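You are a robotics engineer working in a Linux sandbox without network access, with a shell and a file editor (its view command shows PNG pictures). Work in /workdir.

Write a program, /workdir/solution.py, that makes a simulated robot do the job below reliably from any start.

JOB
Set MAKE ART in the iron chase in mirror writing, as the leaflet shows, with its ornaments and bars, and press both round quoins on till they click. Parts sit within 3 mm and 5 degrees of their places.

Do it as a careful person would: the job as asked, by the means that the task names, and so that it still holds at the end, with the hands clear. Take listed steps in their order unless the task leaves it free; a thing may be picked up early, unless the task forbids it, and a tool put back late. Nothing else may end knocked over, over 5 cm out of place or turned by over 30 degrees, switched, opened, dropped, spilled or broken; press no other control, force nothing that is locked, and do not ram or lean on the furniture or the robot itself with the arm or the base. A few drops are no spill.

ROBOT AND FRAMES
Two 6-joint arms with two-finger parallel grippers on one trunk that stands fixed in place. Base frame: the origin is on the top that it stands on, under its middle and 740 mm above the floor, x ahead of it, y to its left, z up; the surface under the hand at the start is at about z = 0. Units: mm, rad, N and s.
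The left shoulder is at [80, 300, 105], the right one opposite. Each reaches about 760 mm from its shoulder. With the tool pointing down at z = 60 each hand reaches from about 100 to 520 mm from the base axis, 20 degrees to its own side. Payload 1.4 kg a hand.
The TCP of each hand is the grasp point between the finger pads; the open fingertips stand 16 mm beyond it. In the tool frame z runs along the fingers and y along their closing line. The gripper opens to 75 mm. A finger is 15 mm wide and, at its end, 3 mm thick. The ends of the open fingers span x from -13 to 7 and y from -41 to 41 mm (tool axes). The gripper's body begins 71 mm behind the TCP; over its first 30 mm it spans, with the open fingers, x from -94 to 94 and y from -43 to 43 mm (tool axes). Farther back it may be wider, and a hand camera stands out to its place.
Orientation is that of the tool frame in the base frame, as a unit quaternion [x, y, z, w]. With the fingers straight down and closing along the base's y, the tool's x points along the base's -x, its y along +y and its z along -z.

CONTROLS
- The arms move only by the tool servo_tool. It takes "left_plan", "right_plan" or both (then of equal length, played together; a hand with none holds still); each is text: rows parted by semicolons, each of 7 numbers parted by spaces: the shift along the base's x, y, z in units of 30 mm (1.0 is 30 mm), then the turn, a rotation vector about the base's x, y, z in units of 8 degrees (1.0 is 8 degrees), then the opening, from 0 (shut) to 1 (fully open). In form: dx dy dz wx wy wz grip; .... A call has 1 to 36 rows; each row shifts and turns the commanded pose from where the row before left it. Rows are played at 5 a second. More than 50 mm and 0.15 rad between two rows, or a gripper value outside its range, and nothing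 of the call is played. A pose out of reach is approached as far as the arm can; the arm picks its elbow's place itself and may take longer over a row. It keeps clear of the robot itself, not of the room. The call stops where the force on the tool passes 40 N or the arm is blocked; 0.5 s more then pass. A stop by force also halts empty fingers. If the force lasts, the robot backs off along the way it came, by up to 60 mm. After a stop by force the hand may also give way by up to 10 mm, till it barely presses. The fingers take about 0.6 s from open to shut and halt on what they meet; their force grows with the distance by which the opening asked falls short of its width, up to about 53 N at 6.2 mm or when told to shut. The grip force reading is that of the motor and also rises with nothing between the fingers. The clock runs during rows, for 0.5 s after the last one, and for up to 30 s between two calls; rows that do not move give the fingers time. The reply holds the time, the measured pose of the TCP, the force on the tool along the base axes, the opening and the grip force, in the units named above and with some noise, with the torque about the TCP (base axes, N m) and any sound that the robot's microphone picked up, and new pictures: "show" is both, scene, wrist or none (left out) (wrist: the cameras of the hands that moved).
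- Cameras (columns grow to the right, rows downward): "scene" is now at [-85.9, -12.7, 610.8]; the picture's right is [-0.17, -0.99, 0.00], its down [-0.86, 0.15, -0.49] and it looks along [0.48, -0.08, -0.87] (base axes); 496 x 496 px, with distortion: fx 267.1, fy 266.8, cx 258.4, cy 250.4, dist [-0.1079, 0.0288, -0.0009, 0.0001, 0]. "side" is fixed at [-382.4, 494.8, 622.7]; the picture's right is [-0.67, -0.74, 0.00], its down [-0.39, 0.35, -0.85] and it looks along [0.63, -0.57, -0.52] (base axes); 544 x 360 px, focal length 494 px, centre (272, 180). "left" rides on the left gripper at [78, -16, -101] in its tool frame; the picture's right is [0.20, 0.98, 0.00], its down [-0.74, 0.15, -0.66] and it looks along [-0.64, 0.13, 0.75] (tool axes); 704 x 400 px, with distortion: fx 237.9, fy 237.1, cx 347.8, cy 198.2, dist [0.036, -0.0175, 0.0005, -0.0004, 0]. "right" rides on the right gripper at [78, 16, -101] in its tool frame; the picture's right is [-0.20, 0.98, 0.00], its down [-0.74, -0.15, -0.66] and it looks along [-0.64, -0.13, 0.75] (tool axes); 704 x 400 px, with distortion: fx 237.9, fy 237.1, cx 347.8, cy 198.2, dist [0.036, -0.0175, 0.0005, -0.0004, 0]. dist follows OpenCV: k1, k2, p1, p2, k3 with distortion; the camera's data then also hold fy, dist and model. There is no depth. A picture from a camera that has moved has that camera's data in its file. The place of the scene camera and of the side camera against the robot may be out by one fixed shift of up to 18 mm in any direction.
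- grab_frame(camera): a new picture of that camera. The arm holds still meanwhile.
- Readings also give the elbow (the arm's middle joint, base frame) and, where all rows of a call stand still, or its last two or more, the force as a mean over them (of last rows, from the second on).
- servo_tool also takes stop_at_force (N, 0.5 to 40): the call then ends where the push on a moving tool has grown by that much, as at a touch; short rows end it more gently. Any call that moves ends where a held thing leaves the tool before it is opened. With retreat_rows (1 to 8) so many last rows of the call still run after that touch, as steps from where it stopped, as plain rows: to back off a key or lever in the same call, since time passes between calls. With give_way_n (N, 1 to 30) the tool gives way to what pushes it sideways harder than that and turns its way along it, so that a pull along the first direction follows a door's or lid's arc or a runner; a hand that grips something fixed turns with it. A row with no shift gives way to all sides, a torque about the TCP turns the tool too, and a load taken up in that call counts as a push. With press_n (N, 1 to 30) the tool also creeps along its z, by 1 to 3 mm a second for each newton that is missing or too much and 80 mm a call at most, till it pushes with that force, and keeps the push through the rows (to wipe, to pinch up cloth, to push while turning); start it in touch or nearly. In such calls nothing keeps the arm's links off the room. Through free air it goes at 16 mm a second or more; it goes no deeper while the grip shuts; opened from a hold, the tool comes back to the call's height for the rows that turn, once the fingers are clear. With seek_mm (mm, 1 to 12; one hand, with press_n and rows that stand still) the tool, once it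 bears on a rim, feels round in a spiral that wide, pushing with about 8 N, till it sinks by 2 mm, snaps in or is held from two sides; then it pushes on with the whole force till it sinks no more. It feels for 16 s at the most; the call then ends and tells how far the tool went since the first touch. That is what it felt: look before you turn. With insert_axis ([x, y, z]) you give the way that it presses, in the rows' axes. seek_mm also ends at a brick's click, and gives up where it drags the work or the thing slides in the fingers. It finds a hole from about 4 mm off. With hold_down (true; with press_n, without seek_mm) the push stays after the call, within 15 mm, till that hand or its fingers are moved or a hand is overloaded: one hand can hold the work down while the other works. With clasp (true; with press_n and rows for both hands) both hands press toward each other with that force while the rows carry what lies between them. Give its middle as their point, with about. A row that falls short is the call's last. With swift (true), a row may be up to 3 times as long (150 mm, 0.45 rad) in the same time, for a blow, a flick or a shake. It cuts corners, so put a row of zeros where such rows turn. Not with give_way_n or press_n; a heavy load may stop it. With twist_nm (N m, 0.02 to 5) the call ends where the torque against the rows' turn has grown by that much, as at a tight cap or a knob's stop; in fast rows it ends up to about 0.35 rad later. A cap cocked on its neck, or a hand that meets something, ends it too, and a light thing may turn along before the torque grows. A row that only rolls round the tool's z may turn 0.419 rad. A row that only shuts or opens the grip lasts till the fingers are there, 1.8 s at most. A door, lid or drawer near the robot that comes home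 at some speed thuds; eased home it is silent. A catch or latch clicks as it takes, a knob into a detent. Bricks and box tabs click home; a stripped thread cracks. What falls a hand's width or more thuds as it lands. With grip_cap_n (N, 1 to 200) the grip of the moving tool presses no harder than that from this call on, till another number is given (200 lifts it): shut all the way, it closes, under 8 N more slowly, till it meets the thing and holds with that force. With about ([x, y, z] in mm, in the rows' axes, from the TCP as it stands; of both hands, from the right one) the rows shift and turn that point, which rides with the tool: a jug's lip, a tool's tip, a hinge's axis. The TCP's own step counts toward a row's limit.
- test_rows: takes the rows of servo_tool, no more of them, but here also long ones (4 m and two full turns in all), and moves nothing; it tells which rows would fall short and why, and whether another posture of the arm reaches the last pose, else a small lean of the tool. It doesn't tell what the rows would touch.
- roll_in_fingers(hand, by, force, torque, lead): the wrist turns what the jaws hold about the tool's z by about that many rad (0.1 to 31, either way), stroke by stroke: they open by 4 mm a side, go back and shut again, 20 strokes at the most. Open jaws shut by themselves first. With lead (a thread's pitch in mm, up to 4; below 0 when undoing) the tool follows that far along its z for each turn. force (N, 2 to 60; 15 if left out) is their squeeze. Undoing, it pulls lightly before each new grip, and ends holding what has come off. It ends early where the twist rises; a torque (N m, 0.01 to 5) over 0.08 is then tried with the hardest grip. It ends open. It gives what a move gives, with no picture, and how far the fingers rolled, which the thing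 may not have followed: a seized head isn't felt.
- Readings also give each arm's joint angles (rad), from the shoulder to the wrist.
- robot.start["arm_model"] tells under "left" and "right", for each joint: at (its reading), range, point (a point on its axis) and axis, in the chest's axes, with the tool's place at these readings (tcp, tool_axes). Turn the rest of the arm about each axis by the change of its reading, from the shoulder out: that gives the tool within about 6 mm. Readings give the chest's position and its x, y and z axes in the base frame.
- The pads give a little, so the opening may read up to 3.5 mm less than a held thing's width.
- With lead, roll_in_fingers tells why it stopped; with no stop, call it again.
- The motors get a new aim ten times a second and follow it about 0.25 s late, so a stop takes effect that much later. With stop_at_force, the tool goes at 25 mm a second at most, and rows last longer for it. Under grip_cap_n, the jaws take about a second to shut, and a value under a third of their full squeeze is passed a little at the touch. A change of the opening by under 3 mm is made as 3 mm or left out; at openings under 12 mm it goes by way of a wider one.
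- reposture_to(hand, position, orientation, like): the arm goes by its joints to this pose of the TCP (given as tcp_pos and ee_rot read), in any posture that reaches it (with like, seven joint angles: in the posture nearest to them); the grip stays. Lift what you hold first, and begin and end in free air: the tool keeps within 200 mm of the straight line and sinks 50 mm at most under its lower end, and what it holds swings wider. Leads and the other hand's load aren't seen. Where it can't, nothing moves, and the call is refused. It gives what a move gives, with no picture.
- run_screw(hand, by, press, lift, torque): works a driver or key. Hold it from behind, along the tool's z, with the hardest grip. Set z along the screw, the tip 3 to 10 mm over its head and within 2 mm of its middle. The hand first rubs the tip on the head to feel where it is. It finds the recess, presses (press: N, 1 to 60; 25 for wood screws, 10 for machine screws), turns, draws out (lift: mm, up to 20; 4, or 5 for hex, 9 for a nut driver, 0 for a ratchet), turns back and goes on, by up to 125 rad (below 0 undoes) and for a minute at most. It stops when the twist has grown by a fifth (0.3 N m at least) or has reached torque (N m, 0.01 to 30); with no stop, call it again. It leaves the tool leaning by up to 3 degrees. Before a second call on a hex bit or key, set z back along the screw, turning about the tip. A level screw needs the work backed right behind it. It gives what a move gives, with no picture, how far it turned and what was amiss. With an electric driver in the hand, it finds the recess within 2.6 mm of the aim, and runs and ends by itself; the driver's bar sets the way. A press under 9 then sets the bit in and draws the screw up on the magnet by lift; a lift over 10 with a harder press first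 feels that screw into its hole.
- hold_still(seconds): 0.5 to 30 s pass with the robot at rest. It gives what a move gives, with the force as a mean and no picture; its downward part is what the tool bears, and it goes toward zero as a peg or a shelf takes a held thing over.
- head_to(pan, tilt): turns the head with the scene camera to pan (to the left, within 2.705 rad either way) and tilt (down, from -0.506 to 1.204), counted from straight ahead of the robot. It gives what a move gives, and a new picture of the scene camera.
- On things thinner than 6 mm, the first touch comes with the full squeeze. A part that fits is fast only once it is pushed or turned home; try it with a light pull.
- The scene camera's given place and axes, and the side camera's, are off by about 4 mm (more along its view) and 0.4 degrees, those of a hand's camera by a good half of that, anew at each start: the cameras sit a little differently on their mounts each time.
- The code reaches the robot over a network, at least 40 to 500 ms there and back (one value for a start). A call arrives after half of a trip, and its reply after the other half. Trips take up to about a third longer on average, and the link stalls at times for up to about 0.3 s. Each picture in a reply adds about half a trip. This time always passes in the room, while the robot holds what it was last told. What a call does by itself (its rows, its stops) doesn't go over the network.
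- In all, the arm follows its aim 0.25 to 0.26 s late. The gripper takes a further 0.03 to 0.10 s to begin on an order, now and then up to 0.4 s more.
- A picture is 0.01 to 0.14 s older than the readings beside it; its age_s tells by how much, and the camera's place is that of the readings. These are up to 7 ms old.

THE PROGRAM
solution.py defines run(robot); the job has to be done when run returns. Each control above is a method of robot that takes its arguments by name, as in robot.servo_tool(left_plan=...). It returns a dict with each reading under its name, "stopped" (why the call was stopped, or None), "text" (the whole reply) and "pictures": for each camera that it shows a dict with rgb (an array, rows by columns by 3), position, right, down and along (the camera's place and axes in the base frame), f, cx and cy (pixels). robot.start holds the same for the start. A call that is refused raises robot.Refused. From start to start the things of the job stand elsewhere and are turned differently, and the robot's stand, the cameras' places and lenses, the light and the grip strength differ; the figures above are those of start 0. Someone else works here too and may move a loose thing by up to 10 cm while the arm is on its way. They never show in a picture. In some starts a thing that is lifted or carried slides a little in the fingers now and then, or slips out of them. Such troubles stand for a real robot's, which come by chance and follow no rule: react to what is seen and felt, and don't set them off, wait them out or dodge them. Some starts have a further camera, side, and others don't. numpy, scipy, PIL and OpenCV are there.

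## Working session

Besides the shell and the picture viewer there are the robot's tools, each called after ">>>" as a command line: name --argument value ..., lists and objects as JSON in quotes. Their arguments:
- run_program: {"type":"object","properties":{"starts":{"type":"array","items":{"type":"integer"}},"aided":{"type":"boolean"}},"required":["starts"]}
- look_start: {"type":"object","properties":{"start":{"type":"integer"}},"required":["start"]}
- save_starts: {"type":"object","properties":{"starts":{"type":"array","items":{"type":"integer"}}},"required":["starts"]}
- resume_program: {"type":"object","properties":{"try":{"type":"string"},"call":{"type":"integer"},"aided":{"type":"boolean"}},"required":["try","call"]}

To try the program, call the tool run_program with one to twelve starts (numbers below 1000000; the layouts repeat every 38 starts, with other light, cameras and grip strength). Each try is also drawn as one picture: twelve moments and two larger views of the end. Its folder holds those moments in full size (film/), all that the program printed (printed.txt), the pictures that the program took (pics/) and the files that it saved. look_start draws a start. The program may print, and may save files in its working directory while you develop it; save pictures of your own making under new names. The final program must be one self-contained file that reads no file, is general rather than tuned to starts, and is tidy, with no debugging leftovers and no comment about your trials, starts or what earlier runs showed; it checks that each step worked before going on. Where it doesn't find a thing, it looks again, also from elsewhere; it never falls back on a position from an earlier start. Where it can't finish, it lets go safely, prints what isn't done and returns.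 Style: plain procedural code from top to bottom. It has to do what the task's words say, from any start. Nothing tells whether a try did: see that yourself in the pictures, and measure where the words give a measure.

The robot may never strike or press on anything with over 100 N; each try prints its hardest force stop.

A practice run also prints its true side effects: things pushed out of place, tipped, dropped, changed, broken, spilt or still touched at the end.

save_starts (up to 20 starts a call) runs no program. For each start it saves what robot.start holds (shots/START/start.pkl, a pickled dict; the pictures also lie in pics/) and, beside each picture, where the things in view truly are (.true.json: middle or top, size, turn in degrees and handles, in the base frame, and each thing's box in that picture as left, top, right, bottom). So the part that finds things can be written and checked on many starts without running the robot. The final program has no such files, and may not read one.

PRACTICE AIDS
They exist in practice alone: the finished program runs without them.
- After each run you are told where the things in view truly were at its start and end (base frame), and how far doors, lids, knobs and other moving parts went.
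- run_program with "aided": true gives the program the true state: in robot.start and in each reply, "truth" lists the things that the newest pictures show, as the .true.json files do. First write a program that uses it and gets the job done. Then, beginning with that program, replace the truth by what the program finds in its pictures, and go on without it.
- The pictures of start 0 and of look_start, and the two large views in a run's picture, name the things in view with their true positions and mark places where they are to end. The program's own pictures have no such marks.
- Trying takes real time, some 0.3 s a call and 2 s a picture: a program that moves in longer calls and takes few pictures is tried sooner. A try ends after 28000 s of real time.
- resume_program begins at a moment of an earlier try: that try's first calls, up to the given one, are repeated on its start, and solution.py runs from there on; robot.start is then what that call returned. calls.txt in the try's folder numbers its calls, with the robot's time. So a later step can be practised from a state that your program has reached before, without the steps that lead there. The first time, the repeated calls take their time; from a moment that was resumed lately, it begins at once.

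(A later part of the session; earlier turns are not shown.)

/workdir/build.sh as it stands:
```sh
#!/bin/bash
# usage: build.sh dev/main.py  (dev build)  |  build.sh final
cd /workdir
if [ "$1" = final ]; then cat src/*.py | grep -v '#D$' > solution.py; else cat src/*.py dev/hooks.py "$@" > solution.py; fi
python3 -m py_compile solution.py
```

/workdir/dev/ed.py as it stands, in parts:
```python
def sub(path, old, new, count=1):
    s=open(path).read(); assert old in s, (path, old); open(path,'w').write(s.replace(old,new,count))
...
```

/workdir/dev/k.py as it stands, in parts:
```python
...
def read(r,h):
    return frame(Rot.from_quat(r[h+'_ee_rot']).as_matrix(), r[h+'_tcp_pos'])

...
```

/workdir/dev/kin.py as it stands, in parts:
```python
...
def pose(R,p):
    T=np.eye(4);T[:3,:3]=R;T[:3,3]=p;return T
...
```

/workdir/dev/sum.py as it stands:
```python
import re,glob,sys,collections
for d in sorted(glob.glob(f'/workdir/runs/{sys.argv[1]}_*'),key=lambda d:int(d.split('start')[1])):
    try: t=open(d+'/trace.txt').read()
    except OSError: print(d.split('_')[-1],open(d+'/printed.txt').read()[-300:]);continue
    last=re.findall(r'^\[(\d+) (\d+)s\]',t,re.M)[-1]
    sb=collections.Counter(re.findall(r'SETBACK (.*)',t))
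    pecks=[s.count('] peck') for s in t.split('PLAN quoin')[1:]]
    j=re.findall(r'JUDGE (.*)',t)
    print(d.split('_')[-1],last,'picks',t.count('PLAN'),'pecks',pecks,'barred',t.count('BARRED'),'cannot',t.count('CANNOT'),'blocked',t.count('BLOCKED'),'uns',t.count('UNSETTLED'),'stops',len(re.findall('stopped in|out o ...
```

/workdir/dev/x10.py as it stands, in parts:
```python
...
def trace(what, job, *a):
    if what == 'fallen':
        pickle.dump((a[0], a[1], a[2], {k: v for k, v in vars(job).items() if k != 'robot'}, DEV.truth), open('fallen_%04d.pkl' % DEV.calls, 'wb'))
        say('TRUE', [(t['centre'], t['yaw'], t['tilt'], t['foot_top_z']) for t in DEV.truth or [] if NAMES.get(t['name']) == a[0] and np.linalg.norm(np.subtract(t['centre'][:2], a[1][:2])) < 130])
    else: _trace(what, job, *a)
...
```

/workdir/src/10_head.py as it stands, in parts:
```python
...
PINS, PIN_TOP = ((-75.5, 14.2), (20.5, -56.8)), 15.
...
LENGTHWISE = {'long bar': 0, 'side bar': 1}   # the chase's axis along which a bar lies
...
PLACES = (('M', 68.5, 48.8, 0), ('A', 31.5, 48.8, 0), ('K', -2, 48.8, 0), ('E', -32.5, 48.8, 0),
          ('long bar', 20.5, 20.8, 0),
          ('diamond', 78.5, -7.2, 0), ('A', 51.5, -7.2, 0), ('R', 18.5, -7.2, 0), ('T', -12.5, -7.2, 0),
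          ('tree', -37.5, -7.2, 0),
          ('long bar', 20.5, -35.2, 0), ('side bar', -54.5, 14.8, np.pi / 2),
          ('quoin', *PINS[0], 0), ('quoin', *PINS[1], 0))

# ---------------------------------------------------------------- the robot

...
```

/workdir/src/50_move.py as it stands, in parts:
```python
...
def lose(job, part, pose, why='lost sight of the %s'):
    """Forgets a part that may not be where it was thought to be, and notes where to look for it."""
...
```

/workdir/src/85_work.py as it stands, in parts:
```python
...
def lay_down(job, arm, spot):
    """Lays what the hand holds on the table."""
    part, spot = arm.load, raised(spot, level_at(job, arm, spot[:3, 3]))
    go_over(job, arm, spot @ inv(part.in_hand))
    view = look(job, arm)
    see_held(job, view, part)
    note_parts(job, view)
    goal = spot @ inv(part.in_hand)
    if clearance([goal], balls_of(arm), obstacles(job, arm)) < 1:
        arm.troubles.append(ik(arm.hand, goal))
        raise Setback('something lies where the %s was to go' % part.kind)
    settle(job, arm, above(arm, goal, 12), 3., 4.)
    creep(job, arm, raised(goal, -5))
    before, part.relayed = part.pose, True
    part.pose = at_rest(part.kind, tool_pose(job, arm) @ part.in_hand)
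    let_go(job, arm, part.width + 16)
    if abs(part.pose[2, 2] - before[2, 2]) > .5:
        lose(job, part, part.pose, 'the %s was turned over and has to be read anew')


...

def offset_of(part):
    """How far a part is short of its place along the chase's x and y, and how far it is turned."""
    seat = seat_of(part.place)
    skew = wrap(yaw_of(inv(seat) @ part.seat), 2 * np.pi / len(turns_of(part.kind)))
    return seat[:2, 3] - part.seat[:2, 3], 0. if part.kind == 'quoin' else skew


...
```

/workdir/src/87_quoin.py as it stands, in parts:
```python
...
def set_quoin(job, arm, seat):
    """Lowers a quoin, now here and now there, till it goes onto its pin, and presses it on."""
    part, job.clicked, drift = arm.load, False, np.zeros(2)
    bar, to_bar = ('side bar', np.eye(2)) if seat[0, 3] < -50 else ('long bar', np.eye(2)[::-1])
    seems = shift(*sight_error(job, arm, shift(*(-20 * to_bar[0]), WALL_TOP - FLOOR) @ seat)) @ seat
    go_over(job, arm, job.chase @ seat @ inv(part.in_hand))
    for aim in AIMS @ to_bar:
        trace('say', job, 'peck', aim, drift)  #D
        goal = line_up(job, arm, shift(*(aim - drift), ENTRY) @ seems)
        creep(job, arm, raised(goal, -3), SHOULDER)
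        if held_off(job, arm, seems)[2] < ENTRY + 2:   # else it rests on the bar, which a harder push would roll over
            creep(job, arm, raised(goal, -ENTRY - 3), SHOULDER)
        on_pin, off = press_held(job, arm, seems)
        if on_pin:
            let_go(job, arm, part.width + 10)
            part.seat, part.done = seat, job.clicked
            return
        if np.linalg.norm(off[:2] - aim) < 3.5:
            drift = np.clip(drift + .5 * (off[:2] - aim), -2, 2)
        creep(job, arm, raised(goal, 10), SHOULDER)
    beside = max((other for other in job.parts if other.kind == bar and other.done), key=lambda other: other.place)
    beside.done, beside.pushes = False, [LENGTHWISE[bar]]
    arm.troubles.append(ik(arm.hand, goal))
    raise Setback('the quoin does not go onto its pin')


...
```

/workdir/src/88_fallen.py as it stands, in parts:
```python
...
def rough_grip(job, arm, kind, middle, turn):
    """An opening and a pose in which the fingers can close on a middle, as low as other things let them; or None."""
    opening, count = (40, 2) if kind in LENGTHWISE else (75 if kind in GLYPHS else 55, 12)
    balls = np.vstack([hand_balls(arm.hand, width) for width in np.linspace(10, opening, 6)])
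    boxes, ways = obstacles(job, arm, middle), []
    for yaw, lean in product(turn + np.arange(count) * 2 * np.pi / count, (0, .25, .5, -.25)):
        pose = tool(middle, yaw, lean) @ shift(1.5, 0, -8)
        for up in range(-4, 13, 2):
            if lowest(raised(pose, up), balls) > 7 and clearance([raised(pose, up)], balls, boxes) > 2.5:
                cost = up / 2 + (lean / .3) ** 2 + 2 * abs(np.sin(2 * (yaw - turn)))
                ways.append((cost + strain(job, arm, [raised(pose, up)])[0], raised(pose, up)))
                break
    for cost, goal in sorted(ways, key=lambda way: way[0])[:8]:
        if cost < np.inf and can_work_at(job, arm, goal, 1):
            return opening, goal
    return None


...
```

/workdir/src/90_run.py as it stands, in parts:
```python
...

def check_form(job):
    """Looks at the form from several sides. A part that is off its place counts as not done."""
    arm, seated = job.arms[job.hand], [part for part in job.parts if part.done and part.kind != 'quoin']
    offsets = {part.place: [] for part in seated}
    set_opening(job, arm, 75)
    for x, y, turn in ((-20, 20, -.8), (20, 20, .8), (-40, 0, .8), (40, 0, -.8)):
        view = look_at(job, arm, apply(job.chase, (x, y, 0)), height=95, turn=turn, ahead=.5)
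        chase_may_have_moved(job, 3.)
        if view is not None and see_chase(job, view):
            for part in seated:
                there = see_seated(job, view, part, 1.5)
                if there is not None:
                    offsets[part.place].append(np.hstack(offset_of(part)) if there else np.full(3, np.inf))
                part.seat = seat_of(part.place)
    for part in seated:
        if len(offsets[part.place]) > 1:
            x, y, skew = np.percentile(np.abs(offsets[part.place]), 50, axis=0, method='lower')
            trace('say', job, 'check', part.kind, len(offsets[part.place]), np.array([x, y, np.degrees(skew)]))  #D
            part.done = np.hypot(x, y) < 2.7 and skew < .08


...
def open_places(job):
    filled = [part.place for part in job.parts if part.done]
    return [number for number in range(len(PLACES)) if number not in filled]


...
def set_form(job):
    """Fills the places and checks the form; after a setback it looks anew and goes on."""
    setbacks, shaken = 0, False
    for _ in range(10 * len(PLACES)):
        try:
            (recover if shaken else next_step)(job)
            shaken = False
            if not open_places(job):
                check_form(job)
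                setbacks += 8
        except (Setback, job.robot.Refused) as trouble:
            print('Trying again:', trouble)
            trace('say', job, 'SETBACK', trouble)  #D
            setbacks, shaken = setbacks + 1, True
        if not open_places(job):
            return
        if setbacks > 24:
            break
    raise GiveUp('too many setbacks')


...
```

```bash
cd /workdir; python3 - <<'E'
import re,glob,numpy as np,collections
V=collections.defaultdict(list)
for d in sorted(glob.glob('runs/05[124]_*')):
    try: t=open(d+'/trace.txt').read()
    except: continue
    for m in re.finditer(r'\[(\d+) \d+s\] check (.*) (\d) \[(.*)\]',t):
        x,y,s=map(float,m[4].split())
        V[d[5:8]].append((np.hypot(x,y),s,m[2],d[-4:],m[1],x,y))
for k,v in V.items():
    a=np.array([r[0] for r in v]); print(k,len(a),np.percentile(a,[50,90,97,99]).round(2))
    print([(r[2],r[3],r[4],r[5],r[6],r[1]) for r in v if r[0]>1.4])
E
python3 dev/sum.py 051 | cut -c1-400; python3 dev/sum.py 054 | cut -c1-700
```

```text
051 127 [0.32 0.7  1.15 1.25]
[]
052 103 [0.34 0.71 0.85 0.94]
[]
054 653 [0.41 0.88 1.35 2.28]
[('A', '3027', '676', 0.72, 1.21, 0.24), ('tree', '3029', '752', 1.4, 0.1, 0.1), ('E', '3031', '1002', 0.58, 1.71, 0.17), ('T', '3031', '1002', 0.16, 3.29, 1.51), ('long bar', '3031', '1002', 0.29, 2.32, 1.64), ('tree', '3031', '1002', 0.45, 4.23, 1.18), ('R', '3031', '1002', 0.19, 1.42, 0.71), ('side bar', '3031', '1002', 2.22, 0.05, 0.87), ('E', '3031', '1368', 0.51, 1.84, 0.17), ('T', '3031', '1368', 0.19, 2.68, 1.37), ('long bar', '3031', '1368', 0.27, 1.58, 1.24), ('tree', '3031', '1368', 0.35, 3.23, 1.34), ('R', '3031', '1368', 0.17, 1.4, 1.04), ('E', '3031', '1379', 0.45, 1.58, 0.18), ('T', '3031', '1379', 0.19, 2.55, 1.11), ('long bar', '3031', '1379',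 0.32, 1.8, 1.29), ('long bar', '3031', '1379', 1.55, 0.45, 0.21), ('tree', '3031', '1379', 0.42, 3.21, 1.4), ('R', '3031', '1379', 0.19, 1.48, 0.62)]
start2042 ('812', '1350') picks 16 pecks [1, 1] barred 0 cannot 1 blocked 0 uns 0 stops 0 thud 0 {'lost sight of the K': 1} worst 1.27 []
start3002 ('1008', '1603') picks 21 pecks [0, 0, 0, 1, 0, 0, 1] barred 0 cannot 0 blocked 2 uns 0 stops 2 thud 0 {'the R slipped out of the fingers': 1, 'the quoin slipped out of the fingers': 1, 'the fingers met something beside the quoin': 2, 'the quoin was turned over and has to be read anew': 1} worst 1.16 []
start3003 ('776', '1233') picks 14 pecks [1, 1] barred 0 cannot 1 blocked 0 uns 1 stops 0 thud 0 {} worst 0.85 []
start3004 ('813', '1378') picks 17 pecks [1, 1] barred 0 cannot 0 blocked 0 uns 0 stops 0 thud 0 {} worst 0.94 []
start3005 ('919', '1736') picks 16 pecks [1, 1] barred 0 cannot 1 blocked 0 uns 2 stops 0 thud 0 {} worst 1.09 []
start3006 ('818', '1664') picks 15 pecks [1, 1] barred 0 cannot 0 blocked 0 uns 0 stops 0 thud 0 {} worst 1.39 []
start3007 ('958', '1644') picks 15 pecks [0, 1] barred 0 cannot 1 blocked 0 uns 1 stops 1 thud 0 {'lost sight of the R': 1, 'the quoin slipped out of the fingers': 1, 'found no way to take the quoin': 3} worst 80.83 ['long bar [-0.96 -0.52] yaw -1 tilt 90 z [5.0, 19.0]', 'quoin [29.33 75.32] yaw 0 tilt 45 z [17.0, 52.0]']
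start3008 ('1128', '2171') picks 21 pecks [1, 12, 0, 1] barred 0 cannot 1 blocked 0 uns 0 stops 1 thud 0 {'the quoin does not go onto its pin': 1, 'the quoin was laid aside and has to be read anew': 1, 'the quoin slipped out of the fingers': 1} worst 2.26 ['long bar [-2.25 -0.18] yaw 0 tilt 90 z [5.0, 19.0]']
start3009 ('838', '1418') picks 18 pecks [1, 1] barred 0 cannot 0 blocked 0 uns 2 stops 0 thud 0 {} worst 0.92 []
start3010 ('806', '1396') picks 16 pecks [1, 1] barred 0 cannot 1 blocked 0 uns 0 stops 0 thud 0 {} worst 0.94 []
start3011 ('802', '1355') picks 16 pecks [0, 1, 2] barred 0 cannot 0 blocked 0 uns 1 stops 0 thud 0 {'lost sight of the long bar': 1, 'lost sight of the quoin': 1} worst 0.94 []
start3012 ('903', '1812') picks 18 pecks [1, 1] barred 0 cannot 1 blocked 0 uns 1 stops 0 thud 0 {} worst 1.01 []
start3018 ('1024', '2193') picks 21 pecks [0, 1, 1] barred 0 cannot 0 blocked 0 uns 0 stops 1 thud 0 {'lost sight of the M': 1, 'the E was let go': 1, 'the E was laid aside and has to be read anew': 1, 'the E was turned over and has to be read anew': 1, 'the tree was let go': 1, 'the tree was laid aside and has to be read anew': 1, 'the tree was turned over and has to be read anew': 1, 'the side bar was let go': 1, 'the side bar was laid aside and has to be read anew': 1, 'the quoin was let go': 1, 'the quoin was laid aside and has to be read anew': 1} worst 1.08 []
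start3025 ('1037', '1819') picks 22 pecks [0, 1, 1] barred 0 cannot 0 blocked 0 uns 1 stops 0 thud 0 {'lost sight of the K': 1, 'the A was let go': 1, 'the A was laid aside and has to be read anew': 1, 'the R was let go': 1, 'the R was laid aside and has to be read anew': 1, 'the R was turned over and has to be read anew': 1, 'the side bar was let go': 1, 'the side bar was laid aside and has to be read anew': 1, 'the quoin was let go': 1, 'the quoin was laid aside and has to be read anew': 1} worst 1.4 []
start3026 ('1232', '2415') picks 26 pecks [0, 1, 0, 0, 1] barred 0 cannot 2 blocked 0 uns 0 stops 0 thud 0 {'the A was let go': 1, 'the A was laid aside and has to be read anew': 1, 'the T was let go': 1, 'the T was laid aside and has to be read anew': 1, 'the T was turned over and has to be read anew': 1, 'the side bar was let go': 1, 'the side bar was laid aside and has to be read anew': 1, 'the quoin was let go': 1, 'the quoin was laid aside and has to be read anew': 1, 'the quoin was turned over and has to be read anew': 1} worst 1.19 ['side bar [-0.46 -0.22] yaw -1 tilt 90 z [5.0, 19.0]']
start3027 ('1047', '1790') picks 19 pecks [1, 0, 1] barred 0 cannot 0 blocked 0 uns 2 stops 0 thud 0 {'the E was let go': 1, 'the E was laid aside and has to be read anew': 1, 'the long bar was let go': 1, 'the long bar was laid aside and has to be read anew': 1, 'the T was let go': 1, 'the T was laid aside and has to be read anew': 1, 'the quoin was let go': 1, 'the quoin was laid aside and has to be read anew': 1} worst 0.54 []
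start3028 ('1191', '2324') picks 28 pecks [1, 0, 0, 0, 0, 0, 0, 1] barred 0 cannot 1 blocked 0 uns 0 stops 2 thud 0 {'lost sight of the M': 1, 'the K was let go': 1, 'the K was laid aside and has to be read anew': 1, 'the K was turned over and has to be read anew': 1, 'the long bar was let go': 1, 'the long bar was laid aside and has to be read anew': 1, 'the tree was let go': 1, 'the tree was laid aside and has to be read anew': 1, 'the tree was turned over and has to be read anew': 1, 'the quoin was let go': 1, 'the quoin slipped out of the fingers': 2, 'the quoin was turned over and has to be read anew': 2, 'the quoin lies the other way round': 1} worst 0.94 ['long bar [0.5 0.2] yaw 0 til
start3029 ('977', '1764') picks 18 pecks [1, 0, 1] barred 0 cannot 0 blocked 0 uns 0 stops 0 thud 0 {'the K was let go': 1, 'the K was laid aside and has to be read anew': 1, 'the T was let go': 1, 'the T was laid aside and has to be read anew': 1, 'the side bar was let go': 1, 'the side bar was laid aside and has to be read anew': 1, 'the quoin was let go': 1, 'the quoin was laid aside and has to be read anew': 1} worst 1.32 ['side bar [-0.62 -0.61] yaw -1 tilt 90 z [5.0, 19.0]']
start3030 ('1130', '1931') picks 23 pecks [1, 0, 0, 0, 1] barred 0 cannot 1 blocked 1 uns 0 stops 0 thud 0 {'lost sight of the M': 1, 'the A was let go': 1, 'the A was laid aside and has to be read anew': 1, 'the long bar was let go': 1, 'the long bar was laid aside and has to be read anew': 1, 'the fingers met something beside the diamond': 1, 'the tree was let go': 1, 'the tree was laid aside and has to be read anew': 1, 'the quoin was let go': 1, 'the quoin was laid aside and has to be read anew': 1, 'the quoin was turned over and has to be read anew': 2} worst 1.27 []
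start3031 ('1383', '2093') picks 20 pecks [0, 8, 8] barred 0 cannot 8 blocked 0 uns 0 stops 1 thud 0 {'the A was let go': 1, 'the A was laid aside and has to be read anew': 1, 'the R was let go': 1, 'the R was laid aside and has to be read anew': 1, 'the side bar was let go': 1, 'the side bar was laid aside and has to be read anew': 1, 'the quoin was let go': 1, 'the quoin slipped out of the fingers': 1, 'the quoin was laid aside and has to be read anew': 1} worst 3.83 ['E [-0.5 -2.8] yaw 0 tilt 0 z [5.0, 28.0]', 'T [ 0.5 -3.8] yaw 2 tilt 0 z [5.0, 28.0]', 'tree [ 0.5 -3.8] yaw 2 tilt 0 z [5.0, 28.0]', 'long bar [-0.5 -2.8] yaw 2 tilt 0 z [5.0, 19.0]']
start3032 ('1775', '4104') picks 20 pecks [] barred 0 cannot 1 blocked 0 uns 1 stops 0 thud 0 {'lost sight of the M': 1, 'the long bar was let go': 1, 'the diamond was let go': 1, 'the diamond was laid aside and has to be read anew': 1, 'the diamond lies the other way round': 1, 'the diamond was turned over and has to be read anew': 1, 'the tree was let go': 1, 'the tree was laid aside and has to be read anew': 1, 'the fingers met something beside the long bar': 1, 'found no way to take the long bar': 16} no chase
start3033 ('3570', '6703') picks 14 pecks [] barred 0 cannot 0 blocked 0 uns 1 stops 0 thud 0 {'the long bar was let go': 1, 'the long bar was laid aside and has to be read anew': 1, 'the diamond was let go': 1, 'the diamond was laid aside and has to be read anew': 1, 'the T was let go': 1, 'no T is to be seen': 3, 'found no way to take the T': 10, 'lost sight of the T': 1} worst 451.05 ['T [-9.73 13.43] yaw -22 tilt 29 z [5.0, 50.0]', 'tree [451.05  -1.37] yaw -2 tilt 0 z [0.0, 23.0]', 'long bar [-1.25 56.89] yaw 0 tilt 0 z [5.0, 19.0]', 'side bar [-160.26 -111.35] yaw 
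start3034 ('1136', '2158') picks 23 pecks [1, 0, 1] barred 1 cannot 0 blocked 0 uns 0 stops 0 thud 0 {'the E was let go': 1, 'the E was laid aside and has to be read anew': 1, 'the E lies the other way round': 1, 'the E was turned over and has to be read anew': 1, 'the long bar was let go': 1, 'the long bar was laid aside and has to be read anew': 1, 'the tree was let go': 1, 'the tree was laid aside and has to be read anew': 1, 'the tree was turned over and has to be read anew': 1, 'the quoin was let go': 1, 'the quoin was laid aside and has to be read anew': 1} worst 1.11 []
start3035 ('1081', '2164') picks 37 pecks [] barred 0 cannot 0 blocked 0 uns 3 stops 1 thud 0 {'the long bar was let go': 1, 'the diamond was let go': 1, 'the diamond was laid aside and has to be read anew': 1, 'the tree was let go': 1, 'lost sight of the tree': 1, 'the tree was turned over and has to be read anew': 17, 'the fingers met something beside the tree': 3} worst 388.43 ['tree [228.5  50.2] yaw 91 tilt 180 z [0.0, 23.0]', 'long bar [-0.5 56.2] yaw 0 tilt 0 z [5.0, 19.0]', 'side bar [379.5 -82.8] yaw 41 tilt 0 z [0.0, 14.0]', 'quoin [ 188.5 -127.2] yaw 0 
```

```bash
cd /workdir; grep -n -E "PLAN|SETBACK|lie |wood|BLOCKED|ROUGH|FALLEN" runs/054_start3035/trace.txt | sed -n '14,110p' | cut -c1-170; cat dev/w9.py; cat dev/lib.py | head -60
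```

```text
957:[406 751s] PLAN diamond right 0.0 42 62 0.0 None
1048:[447 830s] PLAN A left 0.22 34 54 4.04 [280.  20.]
1096:[471 875s] PLAN A right 0.0 42 62 0.3 None
1186:[510 950s] PLAN R right 0.22 42 62 1.97 None
1309:[565 1060s] PLAN T left 0.0 42 62 3.25 [340.  20.]
1356:[588 1103s] PLAN T right 0.0 30 50 0.3 None
1451:[630 1186s] PLAN tree right 0.22 42 62 0.24 None
1486:[650 1212s] SETBACK the tree was let go
1524:[667 1240s] PLAN tree right 0.87 42 62 0.87 None
1533:[672 1251s] SETBACK lost sight of the tree
1557:[687 1274s] wood 1.0
1558:[687 1274s] lie tree (3.141592653589793, 0, 0) 0.94 0.92
1560:[687 1274s] lie tree (1.5707963267948966, 0, 0) 1.0 0.63
1562:[687 1274s] lie tree (0, 1.5707963267948966, 0) 1.0 1.0
1565:[687 1274s] PLAN tree right 2.47 42 62 10.33 [ 279.63 -309.37]
1601:[703 1309s] SETBACK the tree was turned over and has to be read anew
1615:[708 1318s] wood 1.0
1616:[708 1318s] lie tree (3.141592653589793, 0, 0) 0.8505599 0.9
1618:[708 1318s] lie tree (1.5707963267948966, 0, 0) 0.77796876 0
1620:[708 1318s] lie tree (0, 1.5707963267948966, 0) 0.88923824 0.8
1624:[708 1318s] PLAN tree right 1.44 42 62 7.21 [ 310.   -320.47]
1631:[711 1328s] wood 0.9857585
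1671:[729 1361s] SETBACK the tree was turned over and has to be read anew
1680:[733 1370s] wood 1.0
1681:[733 1370s] lie tree (3.141592653589793, 0, 0) 0.94 0.94
1683:[733 1370s] lie tree (1.5707963267948966, 0, 0) 1.0 0.68
1685:[733 1370s] lie tree (0, 1.5707963267948966, 0) 1.0 1.0
1689:[733 1370s] PLAN tree right 2.47 42 62 10.25 [ 309.63 -310.63]
1721:[747 1406s] SETBACK the tree was turned over and has to be read anew
1729:[750 1413s] wood 1.0
1730:[750 1413s] lie tree (3.141592653589793, 0, 0) 0.93503904 0.83
1732:[750 1413s] lie tree (1.5707963267948966, 0, 0) 0.92470706 0
1734:[750 1413s] lie tree (0, 1.5707963267948966, 0) 1.0 0.77
1738:[750 1413s] PLAN tree right 1.44 42 62 7.18 [ 310.   -320.47]
1745:[753 1423s] wood 0.9991048
1761:[759 1434s] SETBACK the fingers met something beside the tree
1772:[763 1443s] PLAN tree right 2.53 20 34 11.73 [ 310.   -320.47]
1779:[766 1451s] wood 1.0
1812:[780 1481s] SETBACK the tree was turned over and has to be read anew
1820:[783 1488s] wood 0.75
1821:[783 1488s] lie tree (3.141592653589793, 0, 0) 0.7940039 0.58
1823:[783 1488s] lie tree (1.5707963267948966, 0, 0) 1.0 1.0
1825:[783 1488s] lie tree (0, 1.5707963267948966, 0) 0.88030595 0.59
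1829:[783 1488s] PLAN tree right 2.54 20 40 10.54 [ 279.63 -309.37]
1866:[799 1524s] SETBACK the tree was turned over and has to be read anew
1880:[804 1533s] wood 1.0
1881:[804 1533s] lie tree (3.141592653589793, 0, 0) 0.86654294 0.95
1883:[804 1533s] lie tree (1.5707963267948966, 0, 0) 0.7741927 0
1885:[804 1533s] lie tree (0, 1.5707963267948966, 0) 0.8844336 0.85
1889:[804 1533s] PLAN tree right 2.29 42 62 9.74 [ 280.   -320.27]
1896:[807 1542s] wood 0.95161945
1912:[813 1553s] SETBACK the fingers met something beside the tree
1927:[817 1561s] PLAN tree right 2.53 20 40 10.47 [ 280.   -320.47]
1934:[820 1570s] wood 1.0
1952:[826 1582s] SETBACK the fingers met something beside the tree
1969:[832 1594s] PLAN tree right 1.27 20 40 8.77 [ 370. -340.]
1976:[835 1602s] wood 1.0
2018:[850 1635s] PLAN tree right 1.44 42 62 7.21 [ 340.   -320.47]
2025:[853 1644s] wood 0.9574585
2056:[866 1672s] SETBACK the tree was turned over and has to be read anew
2065:[870 1681s] wood 1.0
2066:[870 1681s] lie tree (3.141592653589793, 0, 0) 0.94 0.97
2068:[870 1681s] lie tree (1.5707963267948966, 0, 0) 1.0 0.73
2070:[870 1681s] lie tree (0, 1.5707963267948966, 0) 1.0 1.0
2074:[870 1681s] PLAN tree right 2.47 42 62 10.38 [ 369.27 -340.  ]
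2109:[885 1717s] SETBACK the tree was turned over and has to be read anew
2117:[888 1723s] wood 1.0
2118:[888 1723s] lie tree (3.141592653589793, 0, 0) 0.82 1.0
2120:[888 1723s] lie tree (1.5707963267948966, 0, 0) 0.7826888 0
2122:[888 1723s] wood 0.93254936
2123:[888 1723s] lie tree (0, 1.5707963267948966, 0) 0.8209375 0.91
2127:[888 1723s] PLAN tree right 1.44 42 62 7.24 [ 340.   -320.47]
2134:[891 1732s] wood 0.9618666
2163:[903 1758s] SETBACK the tree was turned over and has to be read anew
2171:[906 1765s] wood 1.0
2172:[906 1765s] lie tree (3.141592653589793, 0, 0) 0.94 0.97
2174:[906 1765s] lie tree (1.5707963267948966, 0, 0) 1.0 0.73
2176:[906 1765s] lie tree (0, 1.5707963267948966, 0) 1.0 1.0
2180:[906 1765s] PLAN tree right 2.47 42 62 10.39 [ 369.27 -340.  ]
2217:[922 1803s] SETBACK the tree was turned over and has to be read anew
2225:[925 1809s] wood 1.0
2226:[925 1809s] lie tree (3.141592653589793, 0, 0) 0.82 1.0
2228:[925 1809s] lie tree (1.5707963267948966, 0, 0) 0.78499997 0.6
2230:[925 1809s] wood 0.91795516
2231:[925 1809s] lie tree (0, 1.5707963267948966, 0) 0.82 0.86
2235:[925 1809s] PLAN tree right 1.44 42 62 7.23 [ 340.   -320.47]
2242:[928 1818s] wood 0.931939
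2271:[940 1844s] SETBACK the tree was turned over and has to be read anew
2279:[943 1852s] wood 1.0
2280:[943 1852s] lie tree (3.141592653589793, 0, 0) 0.94 0.97
2282:[943 1852s] lie tree (1.5707963267948966, 0, 0) 1.0 0.72
2284:[943 1852s] lie tree (0, 1.5707963267948966, 0) 1.0 1.0
2288:[943 1852s] PLAN tree right 2.47 42 62 10.39 [ 369.27 -340.  ]
2325:[959 1889s] SETBACK the tree was turned over and has to be read anew
2333:[962 1895s] wood 1.0
2334:[962 1895s] lie tree (3.141592653589793, 0, 0) 0.82 1.0
2336:[962 1895s] lie tree (1.5707963267948966, 0, 0) 0.7686589 0
import pickle,sys
T=pickle.load(open(f'/workdir/runs/{sys.argv[1]}/truths.pkl','rb')); a,b=int(sys.argv[2]),int(sys.argv[3]); last={}
for c,p,t in T:
    cur={}
    for x in t: cur.setdefault(x['name'],[]).append((x['centre'],x['yaw'],x['tilt']))
    if a<=c<=b:
        ch={k[:12]:v for k,v in cur.items() if k in last and sorted(v)!=sorted(last[k]) or k not in last}
        if ch: print(c,p,ch)
    last.update(cur)
import pickle,time,glob,sys,json,os
exec(''.join(open(f).read() for f in sorted(glob.glob('/workdir/src/*.py'))))
np.set_printoptions(suppress=True,linewidth=220,precision=2)
def trace(*a): pass
def pic(run,k): return sorted([f for f in glob.glob(f'/workdir/runs/{run}/pics/*.png') if not os.path.basename(f).startswith('000_')],key=lambda f:int(os.path.basename(f).split('_')[0]))[k-1-int(open(f'/workdir/runs/{run}/npics.txt').read())]
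def load_view(run,rec):
    f=pic(run,rec['call'])
    rgb=cv2.imread(f)[:,:,::-1].astype(np.float32)
    return Record(pose=rec['cam'],K=rec['K'],dist=rec['dist'],rgb=rgb,free=np.ones(rgb.shape[:2],np.uint8))
def draw(view,items,s=2):
    im=cv2.resize(view.rgb[:,:,::-1].astype(np.uint8),None,fx=s,fy=s,interpolation=cv2.INTER_CUBIC)
    for kind,pose in items:
        T=inv(view.pose)@pose;E=edges_of(kind,inv(T)[:3,3])
        for p in pixels(view,apply(T,E[:,:3])): cv2.circle(im,tuple(np.rint((p+.5)*s-.5).astype(int).tolist()),1,(0,255,0),-1)
    return im
def show(run,calls,s=2,out='/workdir/v/a.png',cols=1,crop=None):
    V=pickle.load(open(f'/workdir/runs/{run}/views.pkl','rb'));ims=[]
    for c in calls:
        R=[r for r in V if r['call']==c]
        if R: im=draw(load_view(run,R[-1]),[(r['kind'],r['pose']) for r in R],s)
        else: im=cv2.resize(cv2.imread(pic(run,c)),None,fx=s,fy=s,interpolation=cv2.INTER_CUBIC)
        if crop: im=im[int(crop[1]*s):int(crop[3]*s),int(crop[0]*s):int(crop[2]*s)]
        ims.append(cv2.putText(np.ascontiguousarray(im),str(c),(5,22),0,.7,(0,0,255),2))
    H=max(i.shape[0] for i in ims);W=max(i.shape[1] for i in ims)
    ims=[cv2.copyMakeBorder(i,0,H-i.shape[0],0,W-i.shape[1],0) for i in ims]
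    while len(ims)%cols: ims.append(ims[0]*0)
    cv2.imwrite(out,np.vstack([np.hstack(ims[i:i+cols]) for i in range(0,len(ims),cols)]))
```

```bash
cd /workdir; python3 dev/w9.py 054_start3035 648 830 | cut -c1-200; sed -n 1565,1672p runs/054_start3035/trace.txt | grep -v -E "settle|travel" | cut -c1-220
```

```text
649 118 {'tree ornamen': [([329.0, -229.0, 51.0], -83.0, 1)]}
650 118 {'tree ornamen': [([338.0, -297.0, 10.0], 92.0, 90)]}
693 129 {'tree ornamen': [([337.0, -297.0, 10.0], -91.0, 90)]}
694 129 {'tree ornamen': [([337.0, -297.0, 49.0], 158.0, 90)]}
695 130 {'tree ornamen': [([338.0, -297.0, 49.0], 158.0, 90)]}
698 130 {'tree ornamen': [([293.0, -301.0, 42.0], 121.0, 175)]}
700 131 {'tree ornamen': [([294.0, -302.0, 19.0], 122.0, 175)]}
701 131 {'tree ornamen': [([299.0, -308.0, 12.0], 122.0, 178)]}
702 131 {'tree ornamen': [([299.0, -308.0, 12.0], 122.0, 180)]}
718 133 {'tree ornamen': [([298.0, -308.0, 12.0], 122.0, 180)]}
719 133 {'tree ornamen': [([297.0, -308.0, 47.0], 122.0, 179)]}
720 134 {'tree ornamen': [([298.0, -308.0, 47.0], 122.0, 179)]}
721 134 {'tree ornamen': [([298.0, -308.0, 51.0], 121.0, 180)]}
724 134 {'tree ornamen': [([327.0, -301.0, 44.0], 95.0, 97)]}
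726 135 {'tree ornamen': [([325.0, -300.0, 20.0], 101.0, 98)]}
727 135 {'tree ornamen': [([329.0, -301.0, 11.0], 101.0, 98)]}
728 135 {'tree ornamen': [([329.0, -302.0, 10.0], 93.0, 90)]}
739 137 {'tree ornamen': [([328.0, -302.0, 10.0], -89.0, 90)], 'side bar': [([281.0, -465.0, 7.0], 41.0, 0)]}
740 137 {'tree ornamen': [([329.0, -302.0, 50.0], 173.0, 90)]}
741 138 {'tree ornamen': [([329.0, -302.0, 50.0], 172.0, 90)]}
742 138 {'tree ornamen': [([324.0, -301.0, 42.0], -119.0, 175)]}
744 139 {'tree ornamen': [([324.0, -301.0, 19.0], -119.0, 175)]}
745 139 {'tree ornamen': [([325.0, -297.0, 12.0], -120.0, 177)]}
746 139 {'tree ornamen': [([325.0, -298.0, 12.0], -120.0, 180)]}
772 143 {'tree ornamen': [([326.0, -296.0, 12.0], -119.0, 180)]}
773 143 {'tree ornamen': [([325.0, -298.0, 48.0], -120.0, 180)]}
775 144 {'tree ornamen': [([328.0, -301.0, 60.0], -178.0, 94)]}
777 145 {'tree ornamen': [([326.0, -301.0, 37.0], -179.0, 94)]}
778 145 {'tree ornamen': [([326.0, -300.0, 22.0], -179.0, 93)]}
779 145 {'tree ornamen': [([327.0, -301.0, 21.0], -179.0, 90)]}
789 147 {'tree ornamen': [([325.0, -301.0, 21.0], -179.0, 90)]}
790 147 {'tree ornamen': [([326.0, -301.0, 64.0], -179.0, 90)]}
791 148 {'tree ornamen': [([326.0, -301.0, 65.0], -179.0, 90)]}
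794 148 {'tree ornamen': [([295.0, -301.0, 45.0], -148.0, 176)]}
796 149 {'tree ornamen': [([296.0, -304.0, 21.0], -149.0, 176)]}
797 149 {'tree ornamen': [([298.0, -307.0, 12.0], -149.0, 178)]}
798 149 {'tree ornamen': [([298.0, -307.0, 12.0], -148.0, 180)]}
[687 1274s] PLAN tree right 2.47 42 62 10.33 [ 279.63 -309.37]
[688 1278s]   send right [ 310.55 -309.03  130.55] lag [ 2. 11. -9.  3. -2.  4.] F [-2.55, -0.11, -1.88] open 62.1 0.1
[689 1283s]   send right [ 318.85 -314.06   51.9 ] lag [-4. 12.  5. -9.  9. -5.] F [0.16, 0.51, 1.54] open 62.1 0.0
[690 1284s]   send right [ 318.84 -314.04   51.86] lag [-5. 12.  4. -8.  8. -5.] F [0.08, 0.31, 1.21] open 62.1 0.1
[690 1284s]  look #129 right
[690 1284s]  fit tree share 1.0 65 d [-1.3  -0.79 -0.45 -2.98  0.02 -0.  ] sd [0.98 0.23 0.14 9.33 6.02 6.09] at [ 321.27 -296.59   10.77] -93.51
[690 1284s]  fit quoin share 0.93 63 d [ 0.83  0.98 -0.95 -0.63 -0.75  0.11] sd [  0.88   0.21   1.06   5.94   5.96 133.35] at [ 218.76 -257.92   -0.66] -22.77
[690 1284s] bore 0.027786493
[691 1286s]   send right [ 318.63 -312.82   39.72] lag [  4. -14.   9. -10.   5.   6.] F [2.39, -2.59, -0.36] open 62.1 0.1
[692 1289s]   send right [ 319.07 -313.54   19.68] lag [ 2. 14.  2. -3. -4.  2.] F [-0.06, -0.18, 1.62] open 62.1 0.0
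[693 1290s]   send right [ 319.04 -312.97   19.14] lag [ 2.  9.  3. -3. -7.  3.] F [-0.42, -0.28, 1.75] open 41.1 57.7
[694 1293s]   send right [ 319.84 -313.38   58.52] lag [  1. -12.  -7.   9.  -5.   1.] F [-0.05, -0.29, -2.03] open 41.1 58.2
[695 1294s]   send right [ 319.95 -313.39   58.58] lag [  1. -13.  -7.   9.  -5.   1.] F [-0.22, -0.1, -1.54] open 41.1 57.8
[695 1294s]  look #130 right
[695 1294s]  fit tree share 1.0 40 d [-0.08  0.04  0.1  -0.12  0.22 -0.39] sd [ 0.93  0.37  0.3   6.95 29.4   9.92] at [ 320.97 -296.46   49.77] -92.46
[696 1294s] TEXT test_rows ['every row is in reach']
[697 1294s] TEXT test_rows ['every row is in reach']
[698 1299s]   send right [ 272.77 -300.94   51.46] lag [ -5.  -4.   9. -24. -14.  10.] F [1.89, 1.29, 0.85] open 41.1 57.9
[699 1300s]   send right [ 272.78 -300.94   51.38] lag [ -5.  -4.   9. -20. -12.   9.] F [1.62, 1.1, 0.23] open 41.1 58.2
[699 1300s]  look #131 right
[699 1300s]  fit tree share 0.95 40 d [ 0.29 -0.01 -0.1   2.69  0.06 -0.06] sd [ 0.96  0.32  0.3   6.99 29.4   9.88] at [ 276.7  -307.63   33.68] -60.09
[699 1300s]  fit quoin share 0.76 45 d [ 3.58 -0.03 -0.14  0.33  0.33  0.11] sd [  0.42   0.1    0.21   5.32   5.23 133.35] at [ 220.77 -260.07    0.11] 87.44
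[699 1300s]  fit quoin share 0.76 45 d [ 3.57 -0.03 -0.15  0.31  0.33  0.11] sd [  0.43   0.1    0.21   5.32   5.23 133.35] at [ 220.76 -260.08    0.1 ] 87.44
[699 1300s] bore 0.058426857
[700 1302s]   send right [ 273.05 -302.4    28.46] lag [ -7.  10.   6. -12. -12.   8.] F [-0.69, 1.42, 1.12] open 41.1 58.1
[701 1304s]   send right [ 277.95 -307.76   20.26] lag [-10.  28.   7. -14.  34.  -1.] F [-3.24, 0.04, 8.07] open 41.1 57.7
[702 1307s]   send right [ 278.14 -307.85   20.98] lag [ -8.  33.   8. -16.  35.  -5.] F [0.52, 1.68, 0.26] open 58.1 0.2
[703 1309s]   send right [ 278.52 -307.71   52.99] lag [ -3.  11. -10.   8.   5.   0.] F [-1.02, -1.41, -0.82] open 58.1 0.1
[703 1309s] SETBACK the tree was turned over and has to be read anew
[704 1311s]   send right [ 279.25 -307.55   57.15] lag [-5. -5. -6.  3.  6. -1.] F [0.13, 0.3, -1.64] open 58.1 0.0
[705 1312s]   send right [ 279.36 -307.62   57.75] lag [-4. -4. -4.  1.  7. -0.] F [0.7, 0.8, -1.11] open 75.0 0.1
[706 1312s] TEXT test_rows ['every row is in reach']
[707 1317s]   send right [ 274.42 -314.53  130.07] lag [-6.  5. -5.  6.  8. 13.] F [-3.36, 0.84, -2.14] open 75.0 0.0
[708 1318s]   send right [ 274.42 -314.53  130.17] lag [-6.  5. -5.  5.  8. 12.] F [-2.19, 0.36, -1.97] open 75.0 0.0
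[708 1318s]  look #132 right
[708 1318s]  fit side bar share 1.0 153 d [ 0.91 -0.78  0.45 -1.97  0.5   0.87] sd [0.29 0.63 0.76 5.9  5.87 6.81] at [ 263.56 -469.63    0.19] 39.72
[708 1318s]  fit quoin share 0.94 29 d [ 1.25  4.29 -0.2  -0.12 -0.11 -0.06] sd [  0.56   0.22   1.48   6.03   6.02 133.35] at [ 187.57 -365.29   -0.25] 86.3
[708 1318s] bore 0.102721214
[708 1318s]  fit quoin share 1.0 34 d [-0.77  2.27 -0.07 -0.1  -0.05  0.03] sd [  0.36   0.29   1.48   6.04   6.02 133.35] at [ 220.3  -258.57    0.2 ] 65.85
[708 1318s] bore 0.07999897
[708 1318s]  fit tree share 0.9 100 d [ 1.59 -0.89  1.38  0.03  0.93 16.73] sd [ 0.4   0.42  1.41  5.93  5.6  11.02] at [ 282.75 -315.29   21.42] 125.12
[708 1318s] wood 1.0
[708 1318s] lie tree (3.141592653589793, 0, 0) 0.8505599 0.9
[708 1318s]  fit tree share 0.41 46 d [  1.46  -0.02   4.44  -0.11 -46.05   0.14] sd [ 0.86  2.75  0.58  5.91 25.27  5.94] at [ 282.28 -314.53   20.57] -61.93
[708 1318s] lie tree (1.5707963267948966, 0, 0) 0.77796876 0
[708 1318s]  fit tree share 0.8 89 d [ -0.48   0.84  -1.1  -17.79  -0.62  -0.82] sd [ 2.64  0.59  0.63 12.7   5.65  5.83] at [ 288.36 -325.07   10.  ] 120.29
[708 1318s] lie tree (0, 1.5707963267948966, 0) 0.88923824 0.8
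[708 1318s] STATE 9 tree
[708 1318s] PLAN tree right 1.44 42 62 7.21 [ 310.   -320.47]
[709 1323s]   send right [ 274.32 -315.    130.33] lag [-4.  2. -2.  2.  8.  8.] F [-2.46, 0.8, -1.61] open 62.1 0.0
[710 1327s]   send right [ 278.21 -306.57   52.05] lag [ -0.  -6.  15. -18. -15.  -1.] F [1.57, 0.22, 0.64] open 62.1 0.0
[711 1328s]   send right [ 278.41 -306.29   51.82] lag [  0.  -5.  13. -13. -15.  -2.] F [1.38, 0.77, 1.23] open 62.1 0.1
[711 1328s]  look #133 right
[711 1328s]  fit tree share 0.98 93 d [ 0.4   0.41 -1.34 -1.17 -0.02 14.71] sd [ 0.62  0.14  0.22  5.44  5.54 19.09] at [ 282.6  -315.85   24.12] -62.09
[711 1328s] wood 0.9857585
[711 1328s]  fit quoin share 0.83 48 d [ 5.87  0.66 -0.1   0.46  0.5   0.32] sd [  0.41   0.09   0.22   5.33   5.03 133.35] at [ 220.53 -259.99    0.13] 79.14
[711 1328s] bore 0.07250619
[712 1330s]   send right [ 278.02 -308.31   40.4 ] lag [ -9.  -9.  14. -15.  -8.   6.] F [1.65, 1.8, 0.85] open 62.1 0.0
[713 1332s]   send right [ 274.21 -311.12   17.32] lag [ -4.  12.   2. -14.  -9.  10.] F [-4.41, -1.75, 3.67] open 61.9 0.1
[714 1334s]   send right [ 274.6  -312.01   17.71] lag [ -3.  10.   3. -30.  -4.   3.] F [-4.41, -0.13, 4.58] open 61.9 0.0
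[715 1336s]   send right [ 274.72 -311.97   17.37] lag [ -2.  13.   2. -37.  10. -16.] F [-4.57, -0.91, 3.27] open 61.9 0.0
[716 1338s]   send right [ 284.47 -307.34   21.55] lag [ -5. -11.   6. -11.  11.   2.] F [1.42, 2.19, -0.74] open 62.1 0.0
[717 1339s]   send right [ 278.4  -309.5    21.77] lag [-7. -3.  4. -0. 10. 17.] F [0.39, 0.18, -0.05] open 62.1 0.0
[718 1341s]   send right [ 278.09 -309.49   21.79] lag [-6. -3.  5. -2.  8. 13.] F [0.79, 0.91, 0.45] open 41.5 57.9
[719 1344s]   send right [ 278.02 -308.7    57.01] lag [-2.  2. -9.  8.  3.  5.] F [-1.39, -1.58, -1.73] open 41.5 57.6
[720 1344s]   send right [ 278.13 -308.66   57.14] lag [-2.  2. -8.  8.  3.  5.] F [-1.12, -1.33, -1.0] open 41.5 58.0
[720 1344s]  look #134 right
[720 1344s]  fit tree share 0.92 58 d [  0.85   0.1    0.41  -1.98 -33.66  -0.51] sd [ 1.01  0.32  0.16  7.95 14.49  9.94] at [ 282.18 -316.07   59.02] 109.25
[721 1346s]   send right [ 278.36 -308.86   62.01] lag [-7. -5. -2. -4.  5.  9.] F [0.64, 0.18, -1.82] open 41.5 58.3
[722 1346s] TEXT test_rows ['every row is in reach']
[723 1346s] TEXT test_rows ['every row is in reach']
[724 1352s]   send right [ 309.88 -317.29   52.15] lag [-11.  13. -11.  -3.  17.  16.] F [-2.85, 2.45, -0.26] open 41.5 57.7
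[725 1353s]   send right [ 309.98 -317.39   52.15] lag [-10.  12. -10.  -3.  15.  14.] F [-1.87, 1.88, 0.02] open 41.5 57.3
[725 1353s]  look #135 right
[725 1353s]  fit tree share 0.94 59 d [  0.59  -0.04   0.23  -2.97 -17.91   0.11] sd [ 0.96  0.3   0.12  7.19 11.17  9.88] at [ 309.87 -320.11   43.4 ] 90.64
[725 1353s]  fit quoin share 1.0 50 d [ 1.07 -1.42 -0.51  0.3  -0.72  0.05] sd [  1.1    0.31   1.13   5.99   5.94 133.35] at [ 186.4  -365.12   -0.53] 27.87
[725 1353s] bore 0.020058155
[725 1353s]  fit quoin share 0.94 63 d [ 1.3   1.38 -0.98 -0.35 -0.56  0.09] sd [  0.81   0.24   1.05   6.     5.99 133.35] at [ 218.83 -258.24   -0.69] -27.64
[725 1353s] bore 0.027338743
[726 1355s]   send right [ 307.79 -315.71   29.38] lag [-5. 10. -6.  4.  6.  6.] F [1.69, -1.58, -0.25] open 41.5 57.4
[727 1357s]   send right [ 311.08 -317.57   19.57] lag [ -6.  22.  -1. -20.  -9.  17.] F [-1.23, 1.01, 3.18] open 41.5 58.0
[728 1359s]   send right [ 310.56 -317.13   18.2 ] lag [ -5.  14.   0. -21. -12.   9.] F [-0.88, 0.45, 2.87] open 58.5 0.6
[729 1361s]   send right [ 310.5  -317.73   52.26] lag [ -3.  -4. -16.  14.  -8.  12.] F [0.31, 0.59, -1.58] open 58.5 0.0
[729 1361s] SETBACK the tree was turned over and has to be read anew
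[730 1363s]   send right [ 312.21 -318.58   56.65] lag [ -3.  -8.  -7.   5. -10.   7.] F [1.56, -1.25, -0.93] open 58.5 0.0
```

```bash
cd /workdir; cp -r src /tmp/src_054; cat dev/ed.py; cat dev/main.py; cat dev/x10.py; python3 - <<'E'
import sys; sys.path.insert(0,'dev')
from ed import *
sub('src/85_work.py','''    if abs(part.pose[2, 2] - before[2, 2]) > .5:
        lose(job, part, part.pose, 'the %s was turned over and has to be read anew')''','''    if before[2, 2] < .7 < part.pose[2, 2]:
        lose(job, part, part.pose, 'the %s was righted and has to be read anew')''')
sub('src/88_fallen.py','range(-4, 13, 2)','range(-4, 19, 2)')
sub('src/87_quoin.py','''    beside = max((other for other in job.parts if other.kind == bar and other.done), key=lambda other: other.place)
    beside.done, beside.pushes = False, [LENGTHWISE[bar]]
''','''    push_anew(job, bar)
''')
sub('src/85_work.py','''def offset_of(part):''','''def push_anew(job, kind):
    """Counts the outer bar of a kind as not done, so that it is pushed against the type once more."""
    for bar in job.parts:
        if bar.place == max(number for number, place in enumerate(PLACES) if place[0] == kind):
            bar.done, bar.pushes = False, [LENGTHWISE[kind]]


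def offset_of(part):''')
sub('src/90_run.py','''def check_form(job):
    """Looks at the form from several sides. A part that is off its place counts as not done."""''','''def check_form(job, limit):
    """Looks at the form from several sides. A part that is off its place by more than the limit counts as not done,
    and so do the bars that close it in."""''')
sub('src/90_run.py','''            part.done = np.hypot(x, y) < 2.7 and skew < .08
''','''            part.done = np.hypot(x, y) < limit and skew < .08
    if not all(part.done for part in seated):
        for kind in LENGTHWISE:
            push_anew(job, kind)
''')
sub('src/90_run.py','''        check_form(job)
    job.unsure = False''','''        check_form(job, 2.3)
    job.unsure = False''')
sub('src/90_run.py','''    """Fills the places and checks the form; after a setback it looks anew and goes on."""
    setbacks, shaken = 0, False
    for _ in range(10 * len(PLACES)):
        try:
            (recover if shaken else next_step)(job)
            shaken = False
            if not open_places(job):
                check_form(job)
                setbacks += 8
''','''    """Fills the places, and checks the form before and after locking it. After a setback it looks anew and goes on."""
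    setbacks, shaken, limit = 0, False, 1.9
    for _ in range(10 * len(PLACES)):
        try:
            before = open_places(job)
            (recover if shaken else next_step)(job)
            shaken = False
            if before != open_places(job) == QUOIN_PLACES:
                check_form(job, limit)
                limit += .4
            elif not open_places(job):
                check_form(job, 2.7)
                setbacks += 8
''')
sub('src/10_head.py','''          ('quoin', *PINS[0], 0), ('quoin', *PINS[1], 0))
''','''          ('quoin', *PINS[0], 0), ('quoin', *PINS[1], 0))
QUOIN_PLACES = [12, 13]
''')
E
```

```text
def sub(path, old, new, count=1):
    s=open(path).read(); assert old in s, (path, old); open(path,'w').write(s.replace(old,new,count))
def between(path, a, b, new):
    s=open(path).read(); i=s.index(a); j=s.index(b,i) if b else len(s); open(path,'w').write(s[:i]+new+s[j:])
RESUME = None
def resumed(job):
    return load_job(job.robot, RESUME) if RESUME else job
# practice scenario: the hand lets parts go over the form, to exercise the recovery
DEV.rng = None; DEV.drops = None
_trace = trace
def trace(what, job, *a):
    if what == 'fallen':
        pickle.dump((a[0], a[1], a[2], {k: v for k, v in vars(job).items() if k != 'robot'}, DEV.truth), open('fallen_%04d.pkl' % DEV.calls, 'wb'))
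        say('TRUE', [(t['centre'], t['yaw'], t['tilt'], t['foot_top_z']) for t in DEV.truth or [] if NAMES.get(t['name']) == a[0] and np.linalg.norm(np.subtract(t['centre'][:2], a[1][:2])) < 130])
    else: _trace(what, job, *a)
def dropping(step):
    def wrapped(job, arm, seat):
        if DEV.rng is None:
            DEV.rng = np.random.default_rng(int(abs(job.chase[0, 3] * 1000)))
            DEV.drops = {int(DEV.rng.choice(c)) for c in ([1, 2, 3, 5, 6], [7, 8, 9], [4, 10, 11], [12, 13])}
        number = open_places(job)[0]
        if number in DEV.drops:
            DEV.drops.remove(number); part = arm.load
            for _ in range(30):
                spot = apply(job.chase, (DEV.rng.uniform(-100, 100), DEV.rng.uniform(-82, 82), 0))
                goal = job.chase @ seat @ inv(part.in_hand)
                goal = shift(*(spot - (job.chase @ seat)[:3, 3])[:2], 0) @ goal
                goal = frame(rot([0, 0, DEV.rng.uniform(-.6, .6)]) @ goal[:3, :3], goal[:3, 3])
                if strain(job, arm, [goal])[0] < 3 and distances(spot + (0, 0, 10), chase_boxes(job.chase)[:4] + [part_box(p.kind, pose_of(job, p)) for p in job.parts if p.done]) < 8 and find_route(job, arm, raised(goal, HOVER)): break
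            go_over(job, arm, goal)
            say('DROP', part.kind, number, apply(inv(job.chase), spot))
            arm.load = None; set_opening(job, arm, part.width + 14); arm.load = part
            job.fallen = part.kind
            lose(job, part, shift(*DEV.rng.uniform(-35, 35, 2), 0) @ tool_pose(job, arm), 'the %s was let go')
        return step(job, arm, seat)
    return wrapped
set_in, set_quoin = dropping(set_in), dropping(set_quoin)
```

```bash
cd /workdir; ./build.sh dev/main.py && awk 'length>120' src/*.py | grep -v '#D$'
```

```text
(no output)
```

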